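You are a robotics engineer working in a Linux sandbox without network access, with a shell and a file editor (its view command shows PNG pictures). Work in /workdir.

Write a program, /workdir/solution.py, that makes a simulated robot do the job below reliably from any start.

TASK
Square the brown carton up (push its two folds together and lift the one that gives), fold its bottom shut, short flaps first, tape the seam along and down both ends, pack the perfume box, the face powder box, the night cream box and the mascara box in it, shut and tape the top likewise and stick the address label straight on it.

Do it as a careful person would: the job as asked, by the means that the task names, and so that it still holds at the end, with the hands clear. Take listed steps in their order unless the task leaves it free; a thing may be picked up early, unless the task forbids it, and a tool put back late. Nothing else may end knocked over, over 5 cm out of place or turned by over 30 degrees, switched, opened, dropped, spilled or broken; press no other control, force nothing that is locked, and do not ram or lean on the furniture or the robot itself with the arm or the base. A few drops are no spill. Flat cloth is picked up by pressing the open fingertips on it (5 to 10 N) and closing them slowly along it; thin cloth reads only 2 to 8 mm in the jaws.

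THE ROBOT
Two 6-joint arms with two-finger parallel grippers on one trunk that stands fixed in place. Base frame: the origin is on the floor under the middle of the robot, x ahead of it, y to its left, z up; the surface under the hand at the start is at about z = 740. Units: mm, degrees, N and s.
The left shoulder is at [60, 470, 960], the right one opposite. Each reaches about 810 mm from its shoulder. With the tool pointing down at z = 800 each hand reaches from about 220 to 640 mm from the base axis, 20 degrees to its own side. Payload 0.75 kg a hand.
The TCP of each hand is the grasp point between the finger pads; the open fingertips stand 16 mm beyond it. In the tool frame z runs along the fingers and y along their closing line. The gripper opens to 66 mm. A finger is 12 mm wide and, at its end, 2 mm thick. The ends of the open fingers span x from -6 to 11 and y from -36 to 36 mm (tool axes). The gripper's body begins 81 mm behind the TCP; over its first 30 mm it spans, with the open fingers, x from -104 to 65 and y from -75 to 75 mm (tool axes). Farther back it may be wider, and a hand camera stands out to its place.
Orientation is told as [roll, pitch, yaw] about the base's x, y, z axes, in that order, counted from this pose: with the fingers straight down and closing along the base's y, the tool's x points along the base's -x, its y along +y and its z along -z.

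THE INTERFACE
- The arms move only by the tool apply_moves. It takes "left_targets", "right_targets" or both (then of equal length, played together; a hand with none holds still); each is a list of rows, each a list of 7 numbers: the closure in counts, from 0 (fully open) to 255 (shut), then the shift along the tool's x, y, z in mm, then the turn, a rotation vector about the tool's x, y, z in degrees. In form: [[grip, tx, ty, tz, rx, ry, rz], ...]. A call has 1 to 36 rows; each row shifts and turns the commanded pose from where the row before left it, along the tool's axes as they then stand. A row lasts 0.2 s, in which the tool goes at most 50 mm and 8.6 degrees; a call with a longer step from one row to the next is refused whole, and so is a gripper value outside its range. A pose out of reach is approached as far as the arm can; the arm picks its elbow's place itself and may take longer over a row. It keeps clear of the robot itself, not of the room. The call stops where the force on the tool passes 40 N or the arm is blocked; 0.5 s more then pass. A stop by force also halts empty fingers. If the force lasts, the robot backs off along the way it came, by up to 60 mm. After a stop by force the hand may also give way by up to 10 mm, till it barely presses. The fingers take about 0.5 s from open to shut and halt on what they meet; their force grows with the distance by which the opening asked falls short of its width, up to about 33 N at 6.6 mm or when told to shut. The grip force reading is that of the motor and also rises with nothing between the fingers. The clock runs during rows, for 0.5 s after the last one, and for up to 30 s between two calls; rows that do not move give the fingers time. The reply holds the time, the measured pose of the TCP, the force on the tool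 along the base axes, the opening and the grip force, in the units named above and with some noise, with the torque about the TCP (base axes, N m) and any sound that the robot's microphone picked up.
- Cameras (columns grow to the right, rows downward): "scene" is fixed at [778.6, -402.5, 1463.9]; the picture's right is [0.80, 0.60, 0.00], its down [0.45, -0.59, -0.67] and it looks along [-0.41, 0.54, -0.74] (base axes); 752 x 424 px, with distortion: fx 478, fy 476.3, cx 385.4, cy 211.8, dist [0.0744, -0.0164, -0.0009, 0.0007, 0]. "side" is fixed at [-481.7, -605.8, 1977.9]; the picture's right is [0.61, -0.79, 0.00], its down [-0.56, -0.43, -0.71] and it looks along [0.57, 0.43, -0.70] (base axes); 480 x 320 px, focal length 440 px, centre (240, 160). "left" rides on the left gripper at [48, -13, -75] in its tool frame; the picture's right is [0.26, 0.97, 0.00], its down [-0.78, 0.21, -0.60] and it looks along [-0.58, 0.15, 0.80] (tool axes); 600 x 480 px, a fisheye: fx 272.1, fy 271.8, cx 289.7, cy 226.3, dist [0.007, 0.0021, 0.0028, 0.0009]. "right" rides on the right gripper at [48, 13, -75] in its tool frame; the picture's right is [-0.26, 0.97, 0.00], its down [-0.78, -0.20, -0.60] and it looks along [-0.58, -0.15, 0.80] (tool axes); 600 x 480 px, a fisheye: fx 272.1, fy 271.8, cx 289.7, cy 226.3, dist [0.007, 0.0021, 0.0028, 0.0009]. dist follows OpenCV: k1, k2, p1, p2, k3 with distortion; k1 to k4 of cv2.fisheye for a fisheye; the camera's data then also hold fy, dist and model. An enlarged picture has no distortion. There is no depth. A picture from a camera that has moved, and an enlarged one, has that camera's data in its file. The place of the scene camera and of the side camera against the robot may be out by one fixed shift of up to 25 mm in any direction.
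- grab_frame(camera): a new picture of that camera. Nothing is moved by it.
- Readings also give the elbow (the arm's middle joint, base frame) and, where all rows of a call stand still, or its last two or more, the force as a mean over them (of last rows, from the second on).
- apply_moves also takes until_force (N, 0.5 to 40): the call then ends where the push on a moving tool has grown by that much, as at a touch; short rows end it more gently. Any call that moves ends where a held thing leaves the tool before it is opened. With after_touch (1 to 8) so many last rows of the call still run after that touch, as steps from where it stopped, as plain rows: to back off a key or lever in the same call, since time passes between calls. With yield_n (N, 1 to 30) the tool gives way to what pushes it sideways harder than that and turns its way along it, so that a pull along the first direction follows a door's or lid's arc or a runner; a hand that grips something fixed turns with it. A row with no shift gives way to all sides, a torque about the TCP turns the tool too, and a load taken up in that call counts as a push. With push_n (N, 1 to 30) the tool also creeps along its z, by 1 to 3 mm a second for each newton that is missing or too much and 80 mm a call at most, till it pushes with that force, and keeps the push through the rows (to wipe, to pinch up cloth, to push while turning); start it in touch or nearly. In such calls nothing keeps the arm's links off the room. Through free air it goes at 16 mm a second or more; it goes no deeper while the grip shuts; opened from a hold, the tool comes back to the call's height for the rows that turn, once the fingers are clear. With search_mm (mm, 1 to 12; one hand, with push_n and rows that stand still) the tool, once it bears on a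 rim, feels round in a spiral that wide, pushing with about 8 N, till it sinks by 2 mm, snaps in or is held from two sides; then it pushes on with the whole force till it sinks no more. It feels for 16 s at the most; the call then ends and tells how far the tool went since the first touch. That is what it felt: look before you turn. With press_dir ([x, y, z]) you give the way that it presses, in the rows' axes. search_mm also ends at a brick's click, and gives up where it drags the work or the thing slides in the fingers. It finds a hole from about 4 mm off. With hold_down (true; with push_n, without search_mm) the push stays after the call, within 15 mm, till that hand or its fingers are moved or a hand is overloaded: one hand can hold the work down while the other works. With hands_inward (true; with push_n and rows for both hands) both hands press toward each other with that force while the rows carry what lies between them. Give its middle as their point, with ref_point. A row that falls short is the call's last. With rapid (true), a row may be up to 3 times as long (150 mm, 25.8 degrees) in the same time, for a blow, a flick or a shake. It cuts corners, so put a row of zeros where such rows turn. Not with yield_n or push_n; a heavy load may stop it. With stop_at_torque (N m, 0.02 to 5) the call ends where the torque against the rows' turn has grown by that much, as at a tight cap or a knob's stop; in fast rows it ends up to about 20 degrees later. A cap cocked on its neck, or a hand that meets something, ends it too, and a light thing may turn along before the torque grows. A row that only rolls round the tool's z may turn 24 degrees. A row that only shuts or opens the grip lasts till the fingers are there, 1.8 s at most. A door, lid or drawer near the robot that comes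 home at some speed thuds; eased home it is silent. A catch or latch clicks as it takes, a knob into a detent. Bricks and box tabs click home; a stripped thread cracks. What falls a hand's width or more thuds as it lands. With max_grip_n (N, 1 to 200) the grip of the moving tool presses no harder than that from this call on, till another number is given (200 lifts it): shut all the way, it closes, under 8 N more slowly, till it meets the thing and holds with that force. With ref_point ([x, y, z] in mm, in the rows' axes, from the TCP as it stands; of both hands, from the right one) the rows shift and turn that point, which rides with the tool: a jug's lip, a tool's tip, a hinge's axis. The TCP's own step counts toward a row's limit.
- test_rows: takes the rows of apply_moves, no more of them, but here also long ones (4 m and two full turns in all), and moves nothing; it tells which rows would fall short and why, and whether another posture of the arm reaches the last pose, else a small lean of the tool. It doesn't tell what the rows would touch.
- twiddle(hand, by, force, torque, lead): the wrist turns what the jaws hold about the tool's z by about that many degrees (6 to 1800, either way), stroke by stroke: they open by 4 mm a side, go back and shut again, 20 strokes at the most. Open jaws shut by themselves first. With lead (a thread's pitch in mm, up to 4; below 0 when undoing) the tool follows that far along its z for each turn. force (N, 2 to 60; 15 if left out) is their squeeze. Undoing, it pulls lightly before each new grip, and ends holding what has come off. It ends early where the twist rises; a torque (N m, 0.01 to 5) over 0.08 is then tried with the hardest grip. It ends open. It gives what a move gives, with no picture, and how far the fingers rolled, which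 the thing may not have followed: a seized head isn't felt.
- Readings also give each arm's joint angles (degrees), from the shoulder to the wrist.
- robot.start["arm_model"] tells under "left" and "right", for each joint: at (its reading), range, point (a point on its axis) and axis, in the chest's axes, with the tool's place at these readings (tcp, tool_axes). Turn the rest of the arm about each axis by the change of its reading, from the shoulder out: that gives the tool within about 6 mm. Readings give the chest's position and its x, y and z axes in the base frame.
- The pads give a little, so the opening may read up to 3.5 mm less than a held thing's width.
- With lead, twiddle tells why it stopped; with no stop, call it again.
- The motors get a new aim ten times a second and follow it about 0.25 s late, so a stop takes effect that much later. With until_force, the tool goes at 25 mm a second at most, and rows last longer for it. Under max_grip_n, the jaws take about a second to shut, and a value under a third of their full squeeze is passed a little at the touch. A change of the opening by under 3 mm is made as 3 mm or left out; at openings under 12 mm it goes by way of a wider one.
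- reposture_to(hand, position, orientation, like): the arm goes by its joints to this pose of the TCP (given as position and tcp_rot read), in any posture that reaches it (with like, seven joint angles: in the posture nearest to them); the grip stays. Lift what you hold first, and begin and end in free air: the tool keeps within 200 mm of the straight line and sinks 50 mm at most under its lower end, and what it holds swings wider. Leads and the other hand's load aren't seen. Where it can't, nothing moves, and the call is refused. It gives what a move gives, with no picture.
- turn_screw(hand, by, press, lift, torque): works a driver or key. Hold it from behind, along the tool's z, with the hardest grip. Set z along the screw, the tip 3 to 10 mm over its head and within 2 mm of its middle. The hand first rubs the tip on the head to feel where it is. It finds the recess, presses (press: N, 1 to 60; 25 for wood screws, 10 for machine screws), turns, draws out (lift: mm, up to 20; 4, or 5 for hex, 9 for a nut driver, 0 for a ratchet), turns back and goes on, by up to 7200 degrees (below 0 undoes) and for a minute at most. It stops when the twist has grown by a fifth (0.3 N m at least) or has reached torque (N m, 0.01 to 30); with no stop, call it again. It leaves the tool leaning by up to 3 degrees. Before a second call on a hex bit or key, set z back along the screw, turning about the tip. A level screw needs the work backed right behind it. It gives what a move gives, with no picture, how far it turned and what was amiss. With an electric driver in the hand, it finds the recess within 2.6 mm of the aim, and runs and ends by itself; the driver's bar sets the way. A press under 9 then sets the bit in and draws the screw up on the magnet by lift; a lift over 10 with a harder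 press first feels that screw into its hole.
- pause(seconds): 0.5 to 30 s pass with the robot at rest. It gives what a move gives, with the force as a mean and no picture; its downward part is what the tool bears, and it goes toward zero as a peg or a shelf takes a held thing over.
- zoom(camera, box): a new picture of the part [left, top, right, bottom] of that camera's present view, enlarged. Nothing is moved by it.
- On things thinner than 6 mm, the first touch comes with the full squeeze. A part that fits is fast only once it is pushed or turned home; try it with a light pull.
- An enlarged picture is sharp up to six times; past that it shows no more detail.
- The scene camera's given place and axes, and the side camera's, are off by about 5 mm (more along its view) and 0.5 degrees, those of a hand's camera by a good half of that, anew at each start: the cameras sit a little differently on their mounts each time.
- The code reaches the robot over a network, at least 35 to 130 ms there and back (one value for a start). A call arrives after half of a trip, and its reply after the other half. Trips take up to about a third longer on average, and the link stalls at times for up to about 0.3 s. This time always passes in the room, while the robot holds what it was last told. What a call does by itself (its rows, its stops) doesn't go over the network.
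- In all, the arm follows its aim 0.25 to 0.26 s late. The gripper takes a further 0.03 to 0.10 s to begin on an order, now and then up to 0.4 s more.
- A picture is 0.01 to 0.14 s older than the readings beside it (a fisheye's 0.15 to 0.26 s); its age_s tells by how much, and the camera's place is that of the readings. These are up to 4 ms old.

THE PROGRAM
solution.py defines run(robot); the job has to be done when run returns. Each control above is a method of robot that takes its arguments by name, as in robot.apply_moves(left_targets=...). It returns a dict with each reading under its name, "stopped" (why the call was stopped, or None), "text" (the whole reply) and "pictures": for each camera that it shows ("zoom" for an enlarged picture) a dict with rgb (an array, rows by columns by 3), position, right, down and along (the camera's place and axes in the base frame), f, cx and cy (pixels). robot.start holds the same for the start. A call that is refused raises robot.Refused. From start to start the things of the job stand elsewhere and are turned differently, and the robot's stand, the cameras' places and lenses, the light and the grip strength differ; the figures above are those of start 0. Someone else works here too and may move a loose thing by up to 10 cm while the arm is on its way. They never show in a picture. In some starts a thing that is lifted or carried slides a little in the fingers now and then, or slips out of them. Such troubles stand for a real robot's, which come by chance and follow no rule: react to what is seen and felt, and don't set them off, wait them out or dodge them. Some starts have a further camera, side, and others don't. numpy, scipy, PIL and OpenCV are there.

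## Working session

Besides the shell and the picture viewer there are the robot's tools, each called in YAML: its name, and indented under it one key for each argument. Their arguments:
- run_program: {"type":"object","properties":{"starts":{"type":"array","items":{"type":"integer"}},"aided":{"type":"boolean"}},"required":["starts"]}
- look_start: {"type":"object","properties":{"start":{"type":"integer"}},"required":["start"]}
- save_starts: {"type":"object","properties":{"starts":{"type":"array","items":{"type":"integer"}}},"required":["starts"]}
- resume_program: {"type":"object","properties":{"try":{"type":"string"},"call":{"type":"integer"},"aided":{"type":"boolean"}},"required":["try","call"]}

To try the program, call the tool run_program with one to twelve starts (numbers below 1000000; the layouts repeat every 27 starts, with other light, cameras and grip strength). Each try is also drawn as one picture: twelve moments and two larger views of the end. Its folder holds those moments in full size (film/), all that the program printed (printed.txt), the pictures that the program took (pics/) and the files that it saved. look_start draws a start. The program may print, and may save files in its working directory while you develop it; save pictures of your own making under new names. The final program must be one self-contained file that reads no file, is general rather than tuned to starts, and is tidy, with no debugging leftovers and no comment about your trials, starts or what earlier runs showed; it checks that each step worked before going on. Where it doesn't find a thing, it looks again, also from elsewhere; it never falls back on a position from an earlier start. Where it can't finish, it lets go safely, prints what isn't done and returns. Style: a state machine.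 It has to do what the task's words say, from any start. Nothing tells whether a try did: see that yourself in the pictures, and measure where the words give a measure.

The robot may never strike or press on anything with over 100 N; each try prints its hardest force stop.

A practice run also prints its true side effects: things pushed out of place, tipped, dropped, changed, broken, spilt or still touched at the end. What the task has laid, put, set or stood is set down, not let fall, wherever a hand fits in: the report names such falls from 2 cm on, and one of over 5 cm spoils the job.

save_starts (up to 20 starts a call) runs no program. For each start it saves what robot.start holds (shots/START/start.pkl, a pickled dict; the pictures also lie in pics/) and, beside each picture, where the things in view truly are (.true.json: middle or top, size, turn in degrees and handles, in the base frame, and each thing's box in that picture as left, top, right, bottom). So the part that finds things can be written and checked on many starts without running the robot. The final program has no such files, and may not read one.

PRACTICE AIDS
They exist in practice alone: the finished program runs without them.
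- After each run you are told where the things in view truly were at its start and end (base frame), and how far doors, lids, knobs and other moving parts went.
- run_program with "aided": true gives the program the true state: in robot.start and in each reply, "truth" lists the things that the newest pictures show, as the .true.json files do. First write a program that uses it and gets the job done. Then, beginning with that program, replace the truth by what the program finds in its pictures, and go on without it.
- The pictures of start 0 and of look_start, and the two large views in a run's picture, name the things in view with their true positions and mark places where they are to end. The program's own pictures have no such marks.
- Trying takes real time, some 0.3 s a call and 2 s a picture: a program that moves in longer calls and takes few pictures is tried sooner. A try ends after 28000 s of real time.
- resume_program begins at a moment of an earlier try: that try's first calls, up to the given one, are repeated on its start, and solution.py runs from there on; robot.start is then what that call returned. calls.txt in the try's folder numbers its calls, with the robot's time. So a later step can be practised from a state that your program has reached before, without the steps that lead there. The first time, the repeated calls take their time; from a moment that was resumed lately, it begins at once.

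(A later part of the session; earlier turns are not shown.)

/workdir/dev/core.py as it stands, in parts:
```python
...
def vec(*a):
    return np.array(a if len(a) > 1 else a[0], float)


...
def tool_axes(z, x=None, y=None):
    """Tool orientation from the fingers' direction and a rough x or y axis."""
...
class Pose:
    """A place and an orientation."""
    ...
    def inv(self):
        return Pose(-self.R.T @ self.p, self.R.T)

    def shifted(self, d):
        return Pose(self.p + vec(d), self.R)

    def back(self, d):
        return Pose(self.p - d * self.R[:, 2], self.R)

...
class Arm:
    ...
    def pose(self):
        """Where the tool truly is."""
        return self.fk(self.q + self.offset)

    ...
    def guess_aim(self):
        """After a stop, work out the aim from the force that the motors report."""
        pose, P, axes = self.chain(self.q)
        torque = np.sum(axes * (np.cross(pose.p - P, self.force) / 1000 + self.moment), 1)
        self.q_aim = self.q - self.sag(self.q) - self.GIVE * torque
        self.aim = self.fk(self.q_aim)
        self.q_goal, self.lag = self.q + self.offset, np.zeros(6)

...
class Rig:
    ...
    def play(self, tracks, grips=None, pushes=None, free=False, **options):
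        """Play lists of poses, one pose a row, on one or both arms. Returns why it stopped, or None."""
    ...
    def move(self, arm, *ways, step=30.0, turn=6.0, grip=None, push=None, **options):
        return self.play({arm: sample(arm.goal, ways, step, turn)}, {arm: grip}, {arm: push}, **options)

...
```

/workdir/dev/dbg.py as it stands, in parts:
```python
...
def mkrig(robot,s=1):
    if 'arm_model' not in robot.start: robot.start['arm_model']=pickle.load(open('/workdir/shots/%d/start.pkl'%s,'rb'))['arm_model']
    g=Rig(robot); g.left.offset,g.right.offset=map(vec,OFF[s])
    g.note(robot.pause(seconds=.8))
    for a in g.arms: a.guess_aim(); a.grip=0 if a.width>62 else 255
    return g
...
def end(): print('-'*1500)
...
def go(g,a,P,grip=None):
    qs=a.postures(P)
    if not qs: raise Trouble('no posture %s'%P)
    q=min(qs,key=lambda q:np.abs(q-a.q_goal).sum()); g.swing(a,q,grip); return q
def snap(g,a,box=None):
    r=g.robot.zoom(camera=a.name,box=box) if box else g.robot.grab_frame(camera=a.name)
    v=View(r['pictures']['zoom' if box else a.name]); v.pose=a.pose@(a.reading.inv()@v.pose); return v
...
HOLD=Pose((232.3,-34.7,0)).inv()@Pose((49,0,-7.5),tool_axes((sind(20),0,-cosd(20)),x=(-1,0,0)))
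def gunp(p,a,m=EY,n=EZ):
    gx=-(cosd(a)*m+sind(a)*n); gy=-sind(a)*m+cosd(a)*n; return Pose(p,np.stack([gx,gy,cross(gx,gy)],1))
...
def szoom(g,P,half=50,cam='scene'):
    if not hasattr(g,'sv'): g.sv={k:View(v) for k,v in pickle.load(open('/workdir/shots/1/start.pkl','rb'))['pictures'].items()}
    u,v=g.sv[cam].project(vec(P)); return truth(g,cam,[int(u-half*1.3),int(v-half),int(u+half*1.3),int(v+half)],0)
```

```bash
cd /workdir; cat dev/p_1cam.py dev/dbg.py dev/mk.sh dev/last.sh dev/off.py; echo ------; sed -n '/^def run/,$p' solution.py
```

```text
# ---------------------------------------------------------------- cameras

class View:
    """A picture with its lens and the place it was taken from."""

    def __init__(self, picture):
        self.rgb = picture["rgb"]
        u, _, vt = np.linalg.svd(vec([picture[k] for k in ("right", "down", "along")]).T)
        self.pose = Pose(picture["position"], u @ vt)
        self.f = vec(picture["f"], picture.get("fy", picture["f"]))
        self.centre = vec(picture["cx"], picture["cy"])
        self.fisheye = picture.get("model") == "fisheye"
        self.dist = vec(list(picture.get("dist", ())) + [0] * 5)[:5]

    def bend(self, t):
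        k, s = self.dist, t * t
        return 1 + s * (k[0] + s * (k[1] + s * (k[2] + s * k[3])))

    def warp(self, a, b):
        k1, k2, p1, p2, k3 = self.dist
        s = np.minimum(a * a + b * b, 2.0)
        return 1 + s * (k1 + s * (k2 + s * k3)), 2 * p1 * a * b + p2 * (s + 2 * a * a), p1 * (s + 2 * b * b) + 2 * p2 * a * b

    def project(self, points, pose=None):
        x, y, z = np.moveaxis((pose or self.pose).inv() @ points, -1, 0)
        if self.fisheye:
            r = np.hypot(x, y) + 1e-9
            t = np.arctan2(r, z)
            scale = t * self.bend(t) / r
            a, b = x * scale, y * scale
        else:
            a, b = x / np.maximum(z, 1e-3), y / np.maximum(z, 1e-3)
            gain, da, db = self.warp(a, b)
            a, b = a * gain + da, b * gain + db
        return np.stack([a, b], -1) * self.f + self.centre

    def rays(self, pixels):
        a0, b0 = np.moveaxis((vec(pixels) - self.centre) / self.f, -1, 0)
        if self.fisheye:
            t = r = np.hypot(a0, b0) + 1e-9
            for _ in range(5):
                t = r / self.bend(t)
            d = np.stack([a0 * np.sin(t) / r, b0 * np.sin(t) / r, np.cos(t)], -1)
        else:
            a, b = a0, b0
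            for _ in range(6):
                gain, da, db = self.warp(a, b)
                a, b = (a0 - da) / gain, (b0 - db) / gain
            d = np.stack([a, b, np.ones_like(a)], -1)
        return (d / np.linalg.norm(d, axis=-1, keepdims=True)) @ self.pose.R.T

    def on_level(self, pixels, z):
        d = self.rays(pixels)
        return self.pose.p + d * ((z - self.pose.p[2]) / d[..., 2:])

    def pick(self, image, pixels):
        """The image's values at these pixels."""
        p = np.asarray(pixels, np.float32)
        grid = p.reshape(-1, p.shape[-2] if p.ndim > 1 else 1, 2)
        return cv2.remap(image, grid, None, cv2.INTER_LINEAR).reshape(p.shape[:-1] + image.shape[2:])

# ---- dev only
import pickle, time, os
np.set_printoptions(precision=1,suppress=True,linewidth=200)
Pose.__repr__=lambda s:'%s z%s y%s'%(s.p.round(1),(s.R[:,2]*100).round(),(s.R[:,1]*100).round())
OFF={1:([0.82,-0.13,-0.14,-1.1,-0.61,5.31],[-0.81,0.28,-0.55,1.49,1.48,-5.46])}
def mkrig(robot,s=1):
    if 'arm_model' not in robot.start: robot.start['arm_model']=pickle.load(open('/workdir/shots/%d/start.pkl'%s,'rb'))['arm_model']
    g=Rig(robot); g.left.offset,g.right.offset=map(vec,OFF[s])
    g.note(robot.pause(seconds=.8))
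    for a in g.arms: a.guess_aim(); a.grip=0 if a.width>62 else 255
    return g
def show(g,tag='',arms=None):
    print(tag,'t',g.reply['time_s'],g.reply['stopped'] or '',[l for l in g.reply['text'].split('\n') if 'sound' in l or 'heard' in l] or '')
    for a in arms or g.arms: print('   ',a.name[0],a.pose,'e',a.pose.p-a.goal.p,'F',a.force,'w',a.width)
def truth(g,cam='scene',box=None,show=True):
    r=g.robot.zoom(camera=cam,box=box) if box else g.robot.grab_frame(camera=cam)
    T={t['name'].replace('brown carton','c'):t for t in r.get('truth',[])}
    if show: print('    T',' | '.join('%s %s'%(n[2:].replace(' flap','').replace('bottom','B').replace('top','T'),t['now']) for n,t in T.items() if 'now' in t),*[(T[k].get('centre',T[k].get('top')),T[k]['yaw'],T[k].get('tilt')) for k in('c','c inside') if k in T])
    return T
def campose(a): return a.pose@Pose((48,-13*a.side,-75),np.array([[.26*a.side,.97,0],[-.78,.21*a.side,-.6],[-.58,.15*a.side,.8]]).T)
def peek(g,a,P,half=60,show=True):
    c=campose(a).inv()@vec(P); r=np.hypot(c[0],c[1]); t=np.arctan2(r,c[2])*272/r; u,v=290+c[0]*t,226+c[1]*t
    u,v=np.clip(u,half,600-half),np.clip(v,half,480-half)
    return truth(g,a.name,[int(u-half),int(v-half),int(u+half),int(v+half)],show)
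def end(): print('-'*1500)
CP={'left wall':(101.7,0,0),'right wall':(-101.7,0,0),'back wall':(0,71.7,0)}
CV={'left bottom flap':(100,0,-42),'right bottom flap':(-100,0,-42),'left top flap':(100,0,42),'right top flap':(-100,0,42),
    'front bottom flap':(0,-70,-46),'back bottom flap':(0,70,-46),'front top flap':(0,-70,46),'back top flap':(0,70,46)}
def cpose(T):
    A=[];B=[]
    for k,p in CP.items():
        if 'c '+k in T: A.append(p);B.append(T['c '+k]['centre'])
    for k,p in CV.items():
        if 'c '+k in T: A.append(p);B.append(T['c '+k]['pivot'])
    if 'c' in T: A.append((0,-71.7,0));B.append(T['c']['centre'])
    A=vec(A);B=vec(B); R=Rotation.align_vectors(B-B.mean(0),A-A.mean(0))[0].as_matrix()
    return Pose(B.mean(0)-R@A.mean(0),R)
def flaps(T): return ' '.join('%s=%s'%(''.join(w[0] for w in n.split()[1:3]),t['now']) for n,t in sorted(T.items()) if 'now' in t)
def go(g,a,P,grip=None):
    qs=a.postures(P)
    if not qs: raise Trouble('no posture %s'%P)
    q=min(qs,key=lambda q:np.abs(q-a.q_goal).sum()); g.swing(a,q,grip); return q
def snap(g,a,box=None):
    r=g.robot.zoom(camera=a.name,box=box) if box else g.robot.grab_frame(camera=a.name)
    v=View(r['pictures']['zoom' if box else a.name]); v.pose=a.pose@(a.reading.inv()@v.pose); return v
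def ortho(v,F,u0,u1,v0,v1,S=4,name=None,step=10):
    u,w=np.meshgrid(np.arange(u0*S,u1*S)/S,np.arange(v1*S,v0*S,-1)/S)
    im=v.pick(v.rgb,v.project(F@np.stack([u,w,0*u],-1))).copy()
    for a in range(u0,u1,step): cv2.line(im,((a-u0)*S,0),((a-u0)*S,9999 if a%(2*step)==0 else 8),(0,255,255),1); cv2.putText(im,str(a),((a-u0)*S,18),0,.35,(255,255,255))
    for a in range(v0,v1,step): cv2.line(im,(0,(v1-a)*S),(9999 if a%(2*step)==0 else 8,(v1-a)*S),(0,255,255),1); cv2.putText(im,str(a),(8,(v1-a)*S),0,.35,(255,255,255))
    if name: cv2.imwrite(name,im[...,::-1])
    return im
HOLD=Pose((232.3,-34.7,0)).inv()@Pose((49,0,-7.5),tool_axes((sind(20),0,-cosd(20)),x=(-1,0,0)))
def gunp(p,a,m=EY,n=EZ):
    gx=-(cosd(a)*m+sind(a)*n); gy=-sind(a)*m+cosd(a)*n; return Pose(p,np.stack([gx,gy,cross(gx,gy)],1))
def lookp(a,eye,target,xhint):
    d=unit(vec(target)-vec(eye)); Rm=tool_axes(d,x=xhint)@rot((0,10,0)); return Pose(eye,Rm)@Pose((-48,13*a.side,75))
def zoomat(g,a,P,half=60):
    c=campose(a).inv()@vec(P); r=np.hypot(c[0],c[1]); t=np.arctan2(r,c[2])*272/r; u,v=290+c[0]*t,226+c[1]*t
    u,v=np.clip(u,half,600-half),np.clip(v,half,480-half)
    return snap(g,a,[int(u-half),int(v-half),int(u+half),int(v+half)])
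def szoom(g,P,half=50,cam='scene'):
    if not hasattr(g,'sv'): g.sv={k:View(v) for k,v in pickle.load(open('/workdir/shots/1/start.pkl','rb'))['pictures'].items()}
    u,v=g.sv[cam].project(vec(P)); return truth(g,cam,[int(u-half*1.3),int(v-half),int(u+half*1.3),int(v+half)],0)
#!/bin/bash
# mk.sh < experiment : builds solution.py from the parts plus stdin
cd /workdir; cat dev/core.py $(ls dev/p_*.py 2>/dev/null) dev/dbg.py - > solution.py; python3 -m py_compile solution.py
#!/bin/bash
# last.sh [cols width]: print output of the newest run and make a montage of its pictures
cd /workdir; d=$(ls -dt runs/*/ | head -1); echo $d; grep -v '^-----' $d/printed.txt | cut -c1-${W:-200}
f=$(ls $d/pics/*.png 2>/dev/null| grep -v '/000_'); [ -n "$f" ] && dev/m.py v/a.png ${1:-4} ${2:-400} $f; tail -1 $d/calls.txt
import pickle,sys
exec(open('/workdir/dev/core.py').read())
np.set_printoptions(precision=1,suppress=True,linewidth=200)
Pose.__repr__=lambda s:'%s z%s y%s'%(s.p.round(1),(s.R[:,2]*100).round(),(s.R[:,1]*100).round())
S=pickle.load(open('/workdir/shots/1/start.pkl','rb'))
L,R=Arm('left',S),Arm('right',S)
import glob
for f in sorted(glob.glob('/workdir/dev/p_*.py')): exec(open(f).read())
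------
def run(robot):
    g=mkrig(robot); L,R=g.arms
    L.load=(0.35,HOLD.inv()@vec(-105,45,0)); L.guess_aim()
    RC=HOLD.inv().p
    def roller(): return L.pose@RC
    r=Pose((470,-95,751),tool_axes((0,.5,-1),x=(0,1,0))).back(16)
    go(g,R,r.shifted((0,0,60)),0); g.move(R,r,step=10); g.play({R:[r]*2},pushes={R:((0,0,-12),(0,0,16))})
    p0=vec(400,10,753+12.5)
    q=go(g,L,gunp(p0+(0,80,110),50)@HOLD); print(q,L.q+L.offset-q,L.trim)
    g.move(L,gunp(p0+(0,0,25),50)@HOLD,free=True); print(roller()-p0,L.trim); szoom(g,p0)
    g.move(L,gunp(p0,50)@HOLD,step=5)
    P=((0,0,-3),RC)
    g.move(L,gunp(p0,50)@HOLD,push=P); print('down',roller()-p0,L.force,g.reply['text'][-200:]); szoom(g,p0)
    for d in (30,70,120):
        g.move(L,gunp(p0+(0,d,0),50)@HOLD,push=P,step=8); print(d,roller()-p0,L.force,L.moment); T=szoom(g,p0+(0,d/2,0))
    for a in (90,120,140,150,160):
        g.move(L,gunp(p0+(0,120,0),a)@HOLD,push=P,step=12); print(a,roller()-p0,L.force,L.moment,L.q,g.reply['text'][-80:]); T=szoom(g,p0+(0,100,20))
    g.move(L,gunp(p0+(0,130,50),160)@HOLD,step=8); print(a,roller()-p0,L.force); T=szoom(g,p0+(0,100,20)); print([t for k,t in T.items() if 'tape' in k])
    end()
```

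View /workdir/start0/pics/000_scene.png

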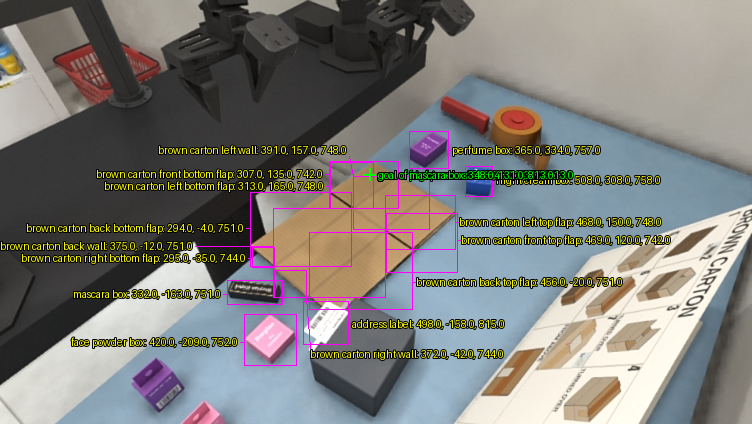

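```bash
cd /workdir; ls runs/027_start1 runs/027_start1/pics runs/028_start1/pics; cat runs/028_start1/printed.txt | cut -c1-400; python3 -c "
import json
for t in json.load(open('shots/1/pics/000_scene.true.json'))['things']: print(t)" | cut -c1-420
```

```text
runs/027_start1:
calls.txt
film
film.png
o1.png
o2.png
pics
printed.txt
solution.py

runs/027_start1/pics:
000_left.json
000_left.png
000_right.json
000_right.png
000_scene.json
000_scene.png
000_side.json
000_side.png
005_left.json
005_left.png
006_zoom.json
006_zoom.png
009_left.json
009_left.png
017_zoom.json
017_zoom.png
019_zoom.json
019_zoom.png
020_left.json
020_left.png

runs/028_start1/pics:
021_left.json
021_left.png
030_zoom.json
030_zoom.png
033_zoom.json
033_zoom.png
036_zoom.json
036_zoom.png
038_zoom.json
038_zoom.png
040_zoom.json
040_zoom.png
043_zoom.json
043_zoom.png
045_zoom.json
045_zoom.png
047_zoom.json
047_zoom.png
[  56.9   -2.6  127.5 -105.5   43.8  -13.2] [ 0.5 -1.   0.1  1.7 -1.4 -1.9] [-0.4  0.7 -0.  -1.2  1.   1.4]
[-8.9 -0.8 26.1] [-0.8  1.3 -0.7 -1.   1.3  1.3]
down [-2.1 -3.7  1.8] [-0.5 -0.5  0.5] lbow: [270.8, -324.2, 1126.0]
left joints allow a turn about the tool's z of: [170.0, -170.0]
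chest position: [-0.1, -0.1, 959.9]
chest axes: [[1.0, 0.0, 0.0003], [0.0, 1.0, 0.0], [-0.0003, 0.0, 1.0]]
30 [-2.3 24.   2.9] [ 1.2 -3.8 -3.9] [-0.1 -0.1  0.1]
70 [-1.1 63.   4.1] [ 1.1 -3.7 -4.2] [-0.2 -0.   0.1]
120 [ -1.1 111.6   4.1] [ 3.1 -3.4 -3.5] [-0.1  0.   0.1]
90 [  2.5 116.8   4.5] [-0.8  2.3  3. ] [ 0.1 -0.  -0.1] [ 66.3  23.9 106.1 -88.2  60.9 -59.2] 1, 959.9]
chest axes: [[1.0, 0.0, 0.0003], [0.0, 1.0, 0.0], [-0.0003, 0.0, 1.0]]
120 [ -2.4 123.7   1. ] [-0.1  5.7  1.4] [ 0.4 -0.1 -0.2] [ 71.6  47.3  74.  -77.8  76.1 -98.6] 1, 959.9]
chest axes: [[1.0, 0.0, 0.0003], [0.0, 1.0, 0.0], [-0.0003, 0.0, 1.0]]
140 [  0.7 117.4  18.9] [-2.   5.3 12.8] [ 0.5  0.1 -0.1] [  73.7   65.9   46.7  -79.3   86.2 -123.6] 9]
chest axes: [[1.0, 0.0, 0.0004], [0.0, 1.0, -0.0001], [-0.0004, 0.0001, 1.0]]
Traceback (most recent call last):
  File "solution.py", line 449, in run
    g.move(L,gunp(p0+(0,120,0),a)@HOLD,push=P,step=12); print(a,roller()-p0,L.force,L.moment,L.q,g.reply['text'][-80:]); T=szoom(g,p0+(0,100,20))
    ~~~~~~^^^^^^^^^^^^^^^^^^^^^^^^^^^^^^^^^^^^^^^^^^^^
  File "solution.py", line 285, in move
    return self.play({arm: sample(arm.goal, ways, step, turn)}, {arm: grip}, {arm: push}, **options)
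           ~~~~~~~~~^^^^^^^^^^^^^^^^^^^^^^^^^^^^^^^^^^^^^^^^^^^^^^^^^^^^^^^^^^^^^^^^^^^^^^^^^^^^^^^^
  File "solution.py", line 269, in play
    rows = {arm: arm.rows(padded(track), padded((grips or {}).get(arm)), padded((pushes or {}).get(arm)))
                 ~~~~~~~~^^^^^^^^^^^^^^^^^^^^^^^^^^^^^^^^^^^^^^^^^^^^^^^^^^^^^^^^^^^^^^^^^^^^^^^^^^^^^^^^
  File "solution.py", line 201, in rows
    raise Trouble("the %s arm does not reach %s" % (self.name, goal.p.round()))
<run_path>.Trouble: the left arm does not reach [407. -37. 847.]
{'name': 'perfume box', 'centre': [323.0, 280.0, 757.0], 'size': [46.0, 80.0, 34.0], 'yaw': 13.0, 'tilt': 0, 'foot_top_z': [740.0, 774.0], 'box': [279, 180, 310, 209]}
{'name': 'brown carton inside', 'top': [355.0, 105.0, 813.0], 'size': [188.0, 128.0], 'yaw': -90.0}
{'name': 'face powder box', 'centre': [459.0, -317.0, 752.0], 'size': [54.0, 54.0, 24.0], 'yaw': -10.0, 'tilt': 0, 'foot_top_z': [740.0, 764.0], 'box': [421, 330, 458, 365]}
{'name': 'night cream box', 'centre': [473.0, 291.0, 758.0], 'size': [50.0, 50.0, 36.0], 'yaw': 164.0, 'tilt': 0, 'foot_top_z': [740.0, 776.0], 'box': [339, 171, 359, 193]}
{'name': 'mascara box', 'centre': [359.0, -225.0, 751.0], 'size': [24.0, 85.0, 22.0], 'yaw': 175.0, 'tilt': 0, 'foot_top_z': [740.0, 762.0], 'box': [360, 307, 382, 348]}
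{'name': 'address label', 'centre': [513.0, -240.0, 815.0], 'size': [60.0, 40.0, 0.0], 'yaw': -90.0, 'tilt': 0, 'foot_top_z': [815.0, 816.0], 'box': [435, 275, 467, 300]}
{'name': 'brown carton left bottom flap', 'centre': [318.0, 135.0, 748.0], 'handles': [[290.0, 113.0, 749.0]], 'moves': 'turns', 'axis': [0.0, -1.0, 0.03], 'pivot': [353.0, 135.0, 748.0], 'now': 0.0, 'shut_open': [90.0, 0.0], 'box': [285, 211, 327, 247]}
{'name': 'brown carton front bottom flap', 'centre': [314.0, 105.0, 742.0], 'handles': [[286.0, 137.0, 742.0]], 'moves': 'turns', 'axis': [0.0, 1.0, 0.0], 'pivot': [349.0, 105.0, 742.0], 'now': 0.0, 'shut_open': [90.0, 0.0], 'box': [284, 217, 324, 267]}
{'name': 'brown carton left wall', 'centre': [395.0, 135.0, 748.0], 'moves': 'turns', 'axis': [-1.0, 0.0, 0.0], 'pivot': [395.0, 65.0, 749.0], 'now': 2.0, 'shut_open': [90.0, 0.0], 'box': [313, 204, 362, 241]}
{'name': 'brown carton back bottom flap', 'centre': [314.0, -35.0, 751.0], 'handles': [[286.0, -67.0, 751.0]], 'moves': 'turns', 'axis': [0.0, -1.0, 0.0], 'pivot': [349.0, -35.0, 751.0], 'now': 0.0, 'shut_open': [90.0, 0.0], 'box': [296, 242, 351, 305]}
{'name': 'brown carton right bottom flap', 'centre': [318.0, -65.0, 744.0], 'handles': [[290.0, -43.0, 743.0]], 'moves': 'turns', 'axis': [0.0, 1.0, -0.03], 'pivot': [353.0, -65.0, 744.0], 'now': -0.0, 'shut_open': [90.0, 0.0], 'box': [318, 297, 352, 307]}
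{'name': 'brown carton left top flap', 'centre': [472.0, 135.0, 748.0], 'handles': [[500.0, 135.0, 748.0]], 'moves': 'turns', 'axis': [0.0, 1.0, -0.03], 'pivot': [437.0, 135.0, 748.0], 'now': 0.0, 'shut_open': [90.0, 0.0], 'box': [346, 200, 390, 233]}
{'name': 'brown carton front top flap', 'centre': [476.0, 105.0, 742.0], 'handles': [[504.0, 105.0, 742.0]], 'moves': 'turns', 'axis': [0.0, -1.0, 0.0], 'pivot': [441.0, 105.0, 742.0], 'now': 0.0, 'shut_open': [90.0, 0.0]}
{'name': 'brown carton back wall', 'centre': [395.0, -35.0, 751.0], 'moves': 'turns', 'axis': [-1.0, 0.0, 0.0], 'pivot': [395.0, -135.0, 749.0], 'now': 178.0, 'shut_open': [90.0, 0.0], 'box': [326, 233, 395, 298]}
{'name': 'brown carton right wall', 'centre': [395.0, -65.0, 744.0], 'moves': 'turns', 'axis': [-1.0, 0.0, 0.0], 'pivot': [395.0, 5.0, 743.0], 'now': 2.0, 'shut_open': [90.0, 0.0], 'box': [353, 288, 393, 299]}
{'name': 'brown carton back top flap', 'centre': [476.0, -35.0, 751.0], 'handles': [[504.0, -35.0, 751.0]], 'moves': 'turns', 'axis': [0.0, 1.0, 0.0], 'pivot': [441.0, -35.0, 751.0], 'now': 0.0, 'shut_open': [90.0, 0.0], 'box': [364, 228, 426, 287]}
```

```bash
cd /workdir; dev/m.py v/a.png 2 700 runs/027_start1/o1.png runs/027_start1/o2.png runs/027_start1/pics/006_zoom.png runs/027_start1/pics/019_zoom.png; cat dev/m.py; sed -n '/^def run/,$p' runs/027_start1/solution.py
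```

```text
#!/usr/bin/env python3
"""montage: m.py out cols width files..."""
import sys,cv2,numpy as np,os
out,cols,w=sys.argv[1],int(sys.argv[2]),int(sys.argv[3]); ims=[]
for f in sys.argv[4:]:
    im=cv2.imread(f); im=cv2.resize(im,(w,int(im.shape[0]*w/im.shape[1])),interpolation=cv2.INTER_AREA)
    cv2.putText(im,os.path.basename(f)[:-4],(3,14),0,.5,(0,255,255),1); ims.append(im)
rows=[]
for i in range(0,len(ims),cols):
    r=ims[i:i+cols]; h=max(x.shape[0] for x in r)
    r=[np.pad(x,((0,h-x.shape[0]),(0,0),(0,0))) for x in r]+[np.zeros((h,w,3),np.uint8)]*(cols-len(r)); rows.append(np.hstack(r))
cv2.imwrite(out,np.vstack(rows))
def run(robot):
    g=mkrig(robot); L,R=g.arms
    H=vec(331,392,769); ims=[]
    for c,u0,u1,z in (((232,-20),190,270,27),((20,0),-70,190,17)):
        # camera straight above
        Rm=tool_axes((-sind(10),0,-cosd(10)),x=(-1,0,0)); P=Pose(H+(c[0],c[1],220),Rm)@Pose((-48,13,75))
        go(g,L,P); g.move(L,P,free=True); v=snap(g,L); uv=v.project(H+(c[0],c[1],z)); print(uv,v.pose.p-H)
        if z==27:
            v=snap(g,L,[int(uv[0]-70),int(uv[1]-70),int(uv[0]+70),int(uv[1]+70)]); ortho(v,Pose(H+(0,0,z)),180,270,-60,40,8,'o1.png')
        else: ortho(v,Pose(H+(0,0,z)),-70,260,-60,100,4,'o2.png')
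    G=Pose(H+(48,0,-7),tool_axes((sind(20),0,-cosd(20)),x=(-1,0,0)))
    go(g,L,G.back(100)); g.move(L,G.back(50),free=True)
    g.move(L,G,step=10); g.set_grip(L,255); show(g,'grip',[L])
    hold=Pose(H).inv()@G; box=[200,40,480,250]
    N=H+(240,-33,-29)
    def gun(s,r=None,d=(0,0,0)): return Pose(H).turned(EX*(45*s if r is None else r),N).turned(EY*45*s,N).shifted(d)
    L.load=(0.15,hold.inv()@vec(130,10,0))
    g.play({L:[gun(s,d=(-20*s,0,0))@hold for s in np.linspace(0,1,16)[1:]]}); T=truth(g,'scene',box,0); print(T.get('red tape gun'),gun(1,d=(-20,0,0)).p,L.q)
    L.load=(0.3,L.load[1])
    g.play({L:[gun(1,45+45*s,d=(-20,0,80*s))@hold for s in np.linspace(0,1,12)[1:]]}); T=truth(g,'scene',box,0); print(T.get('red tape gun'),gun(1,90,d=(-20,0,80))@vec(93,18,0),gun(1,90,d=(-20,0,80)).p,L.q)
    show(g,'up',[L]); snap(g,L)
    end()
```

View /workdir/v/a.png

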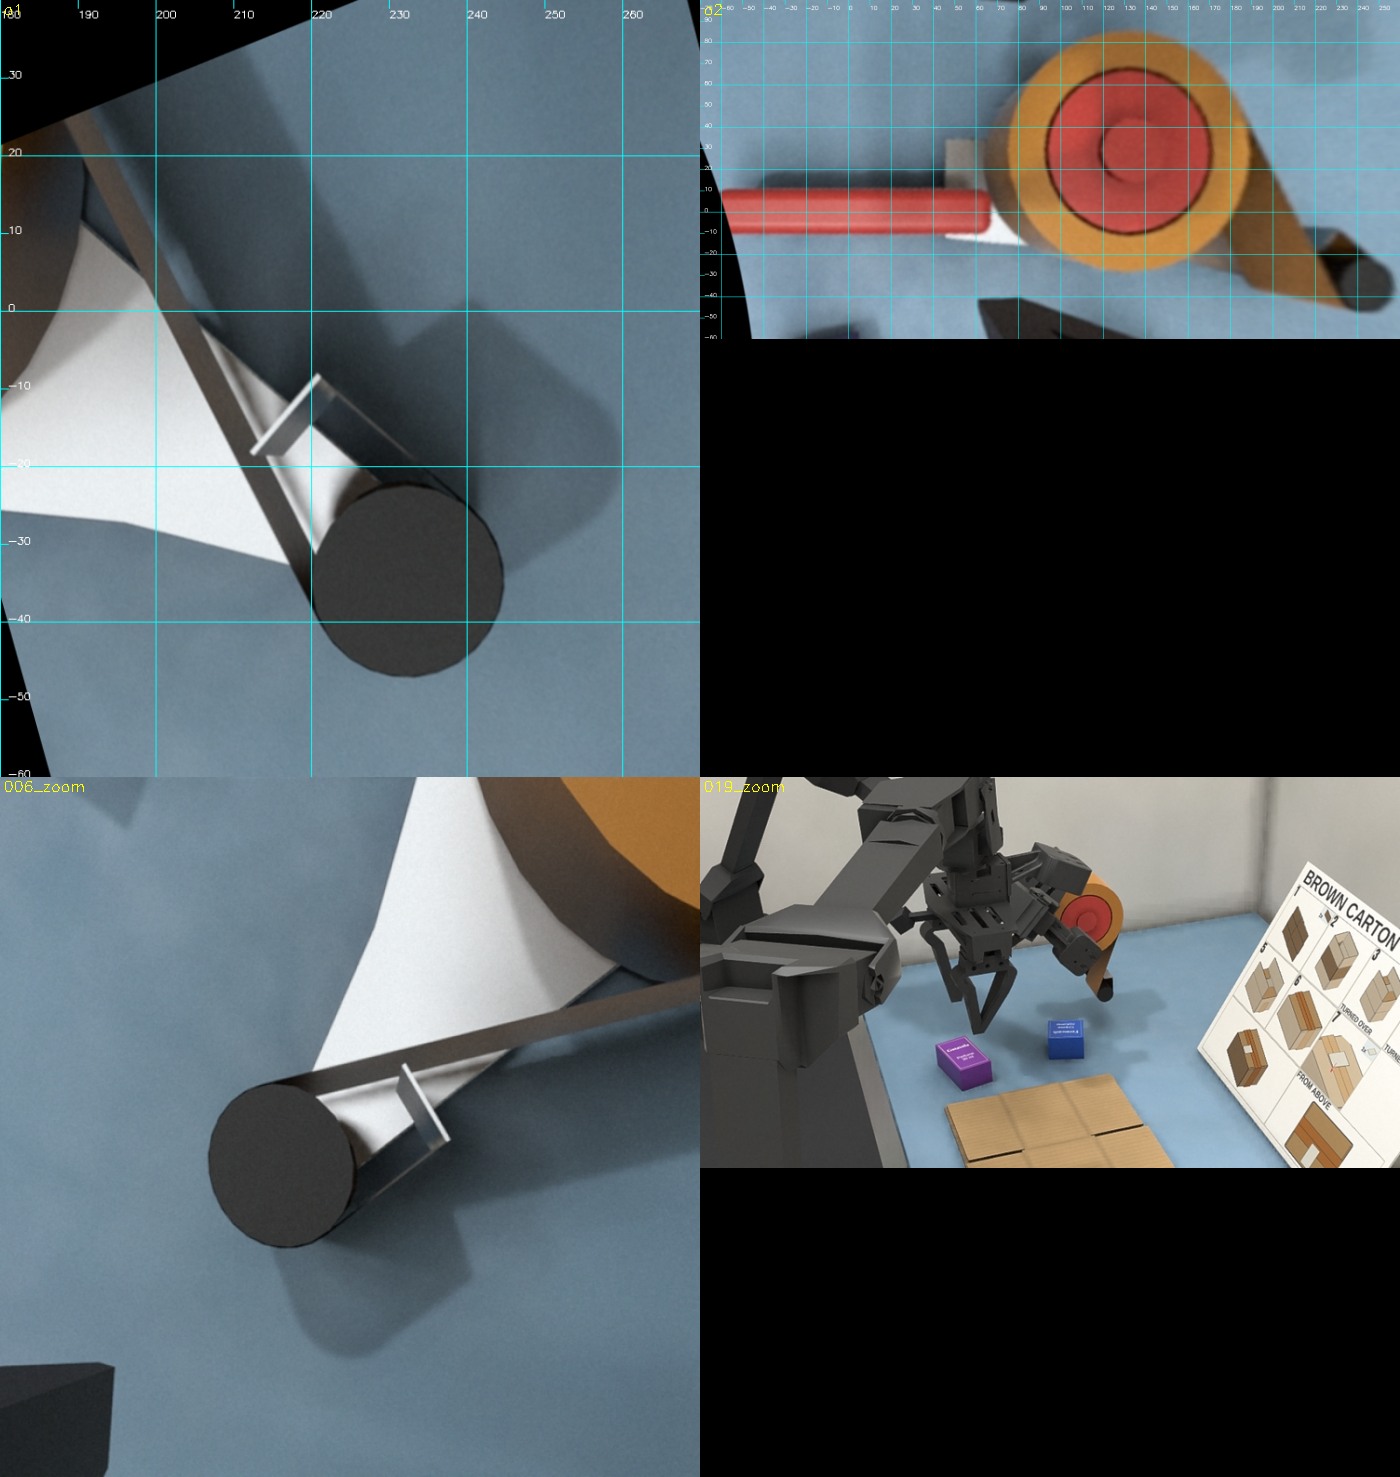

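```bash
cd /workdir
dev/mk.sh <<'E'
def run(robot):
    g=mkrig(robot); L,R=g.arms
    L.load=(0.35,HOLD.inv()@vec(-105,45,0)); L.guess_aim()
    RC=HOLD.inv().p
    def roller(): return L.pose@RC
    r=Pose((400,-95,751),tool_axes((0,.6,-1),x=(0,1,0))).back(16)
    go(g,R,r.shifted((0,0,60)),0); g.move(R,r,step=10); g.play({R:[r]*2},pushes={R:((0,0,-10),(0,0,16))})
    p0=vec(400,-10,753+12.5)
    q=go(g,L,gunp(p0+(0,80,110),50)@HOLD)
    g.move(L,gunp(p0+(0,0,25),50)@HOLD,free=True)
    g.move(L,gunp(p0,50)@HOLD,step=5)
    for f in (3,6,10):
        P=((0,0,-f),RC)
        g.play({L:[gunp(p0,50)@HOLD]*4},pushes={L:P}); print('down',f,roller()-p0,L.force)
    szoom(g,p0,35)
    for d in (30,70,120):
        g.move(L,gunp(p0+(0,d,0),50)@HOLD,push=P,step=6); print(d,roller()-p0,L.force,L.moment); T=szoom(g,p0+(0,d/2,0),45)
    snap(g,R)
    g.move(L,gunp(p0+(0,140,50),50)@HOLD,step=6); print(roller()-p0,L.force); T=szoom(g,p0+(0,70,20),50); print([t for k,t in T.items() if 'tape' in k]); snap(g,R)
    end()
E
```

```text
(no output)
```

resume_program:
  try: "027_start1"
  call: 17
  aided: true

```text
start 1: the program ran to its end; ended at 52 s after 21 calls; force stops 0; side effects: pc carton back is still touched; pc gun is still touched; picture: runs/029_start1/film.png
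truly, at the start (base frame, mm): perfume box middle [323.0, 280.0, 757.0], turned 13.0 degrees; brown carton inside top [355.0, 105.0, 813.0], turned -90.0 degrees; face powder box middle [459.0, -317.0, 752.0], turned -10.0 degrees; night cream box middle [473.0, 291.0, 758.0], turned 164.0 degrees; mascara box middle [359.0, -225.0, 751.0], turned 175.0 degrees; address label middle [513.0, -240.0, 815.0], turned -90.0 degrees; brown carton left bottom flap middle [318.0, 135.0, 748.0], turned to 0.0 degrees (shut 90.0, open 0.0); brown carton front bottom flap middle [314.0, 105.0, 742.0], turned to 0.0 degrees (shut 90.0, open 0.0); brown carton left wall middle [395.0, 135.0, 748.0], turned to 2.0 degrees (shut 90.0, open 0.0); brown carton back bottom flap middle [314.0, -35.0, 751.0], turned to 0.0 degrees (shut 90.0, open 0.0); brown carton right bottom flap middle [318.0, -65.0, 744.0], turned to -0.0 degrees (shut 90.0, open 0.0); brown carton left top flap middle [472.0, 135.0, 748.0], turned to 0.0 degrees (shut 90.0, open 0.0); brown carton front top flap middle [476.0, 105.0, 742.0], turned to 0.0 degrees (shut 90.0, open 0.0); brown carton back wall middle [395.0, -35.0, 751.0], turned to 178.0 degrees (shut 90.0, open 0.0); brown carton right wall middle [395.0, -65.0, 744.0], turned to 2.0 degrees (shut 90.0, open 0.0); brown carton back top flap middle [476.0, -35.0, 751.0], turned to 0.0 degrees (shut 90.0, open 0.0)
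truly, at the end (base frame, mm): perfume box middle [323.0, 280.0, 757.0], turned 13.0 degrees; brown carton inside top [355.0, 102.0, 817.0], turned -89.0 degrees; face powder box middle [459.0, -317.0, 752.0], turned -10.0 degrees; night cream box middle [473.0, 291.0, 758.0], turned 164.0 degrees; mascara box middle [359.0, -225.0, 751.0], turned 175.0 degrees; address label middle [513.0, -240.0, 815.0], turned -90.0 degrees; brown carton right wall middle [396.0, -65.0, 742.0], turned to 2.0 degrees (shut 90.0, open 0.0); brown carton back wall middle [396.0, -35.0, 749.0], turned to 178.0 degrees (shut 90.0, open 0.0); red tape gun middle [400.0, 176.0, 954.0], turned -88.0 degrees; brown carton right top flap middle [473.0, -64.0, 742.0], turned to 0.0 degrees (shut 90.0, open 0.0); brown carton right bottom flap middle [318.0, -65.0, 742.0], turned to 0.0 degrees (shut 90.0, open 0.0); brown carton back top flap middle [477.0, -34.0, 749.0], turned to 0.0 degrees (shut 90.0, open 0.0); brown carton back bottom flap middle [314.0, -36.0, 749.0], turned to 0.0 degrees (shut 90.0, open 0.0); brown carton front top flap middle [476.0, 106.0, 745.0], turned to -0.0 degrees (shut 90.0, open 0.0); label feeder middle [576.0, -240.0, 777.0], turned -90.0 degrees; brown carton front bottom flap middle [313.0, 105.0, 745.0], turned to -0.0 degrees (shut 90.0, open 0.0)
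truly, parts that move: brown carton left bottom flap turns from 90 (shut) to 0 (open) degrees: 0 at the start, 0 to 0 on the way, 0 at the end; brown carton front bottom flap turns from 90 (shut) to 0 (open) degrees: 0 at the start, 0 to 0 on the way, -0 at the end; brown carton left wall turns from 90 (shut) to 0 (open) degrees: 2 at the start, 2 to 2 on the way, 2 at the end; brown carton back bottom flap turns from 90 (shut) to 0 (open) degrees: 0 at the start, 0 to 0 on the way, 0 at the end; brown carton right bottom flap turns from 90 (shut) to 0 (open) degrees: -0 at the start, -0 to -0 on the way, 0 at the end; brown carton left top flap turns from 90 (shut) to 0 (open) degrees: 0 at the start, 0 to 0 on the way, 0 at the end; brown carton front top flap turns from 90 (shut) to 0 (open) degrees: 0 at the start, 0 to 0 on the way, -0 at the end; brown carton back wall turns from 90 (shut) to 0 (open) degrees: 178 at the start, 178 to 178 on the way, 178 at the end
down 3 [-2.6 -5.7  3.8] [-0.3  1.1  1.7]
down 6 [-2.  -3.9  1. ] [0.2 1.6 4.4]
down 10 [-1.9 -0.2 -2.9] [ 0.8 -0.5  5.2]
30 [-6.6 28.2 -4.9] [ 2.4 -4.1  0. ] [-0.6 -0.1  0.1]
70 [-6.4 67.1 -3.5] [ 1.2 -4.7  0.5] [-0.6 -0.1  0.1]
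120 [ -5.4 118.5  -2.8] [ 2.3 -3.6 -0.4] [-0.5 -0.2  0.1]
[  0.6 136.5  51.3] [ 1.8 -5.1 -7.8]
[{'name': 'red tape gun', 'centre': [400.0, 176.0, 954.0], 'size': [307.0, 125.0, 58.0], 'yaw': -88.0, 'tilt': 91, 'foot_top_z': [797.0, 1112.0], 'handles': [[398.0, 250.0, 1014.0]]}]
------------------------------------------------------------------------------------------------------------------------------------------------------------------------------------------------------------------------------------------------------------------------------------------------------------------------------------------------------------------------------------------------------------------------------------------------------------------------------------------------------------------------------------------------------------------------------------------------------------------------------------------------------------------------------------------------------------------------------------------------------------------------------------------------------------------------------------------------------------------------------------------------------------------------------------------------------------------------------------------------------------------------------------------------------------------------------------------------------------------------------------------------------------------------------------------------------------------------------------------------------------------------------------------------------------------------------------------------------------------------------------------------------------------------------------------------------------------------------------------------------------------------------------------------------------
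```

```bash
cd /workdir; dev/last.sh 3 520 | tail -1
```

```text
38 52.2 s grab_frame
```

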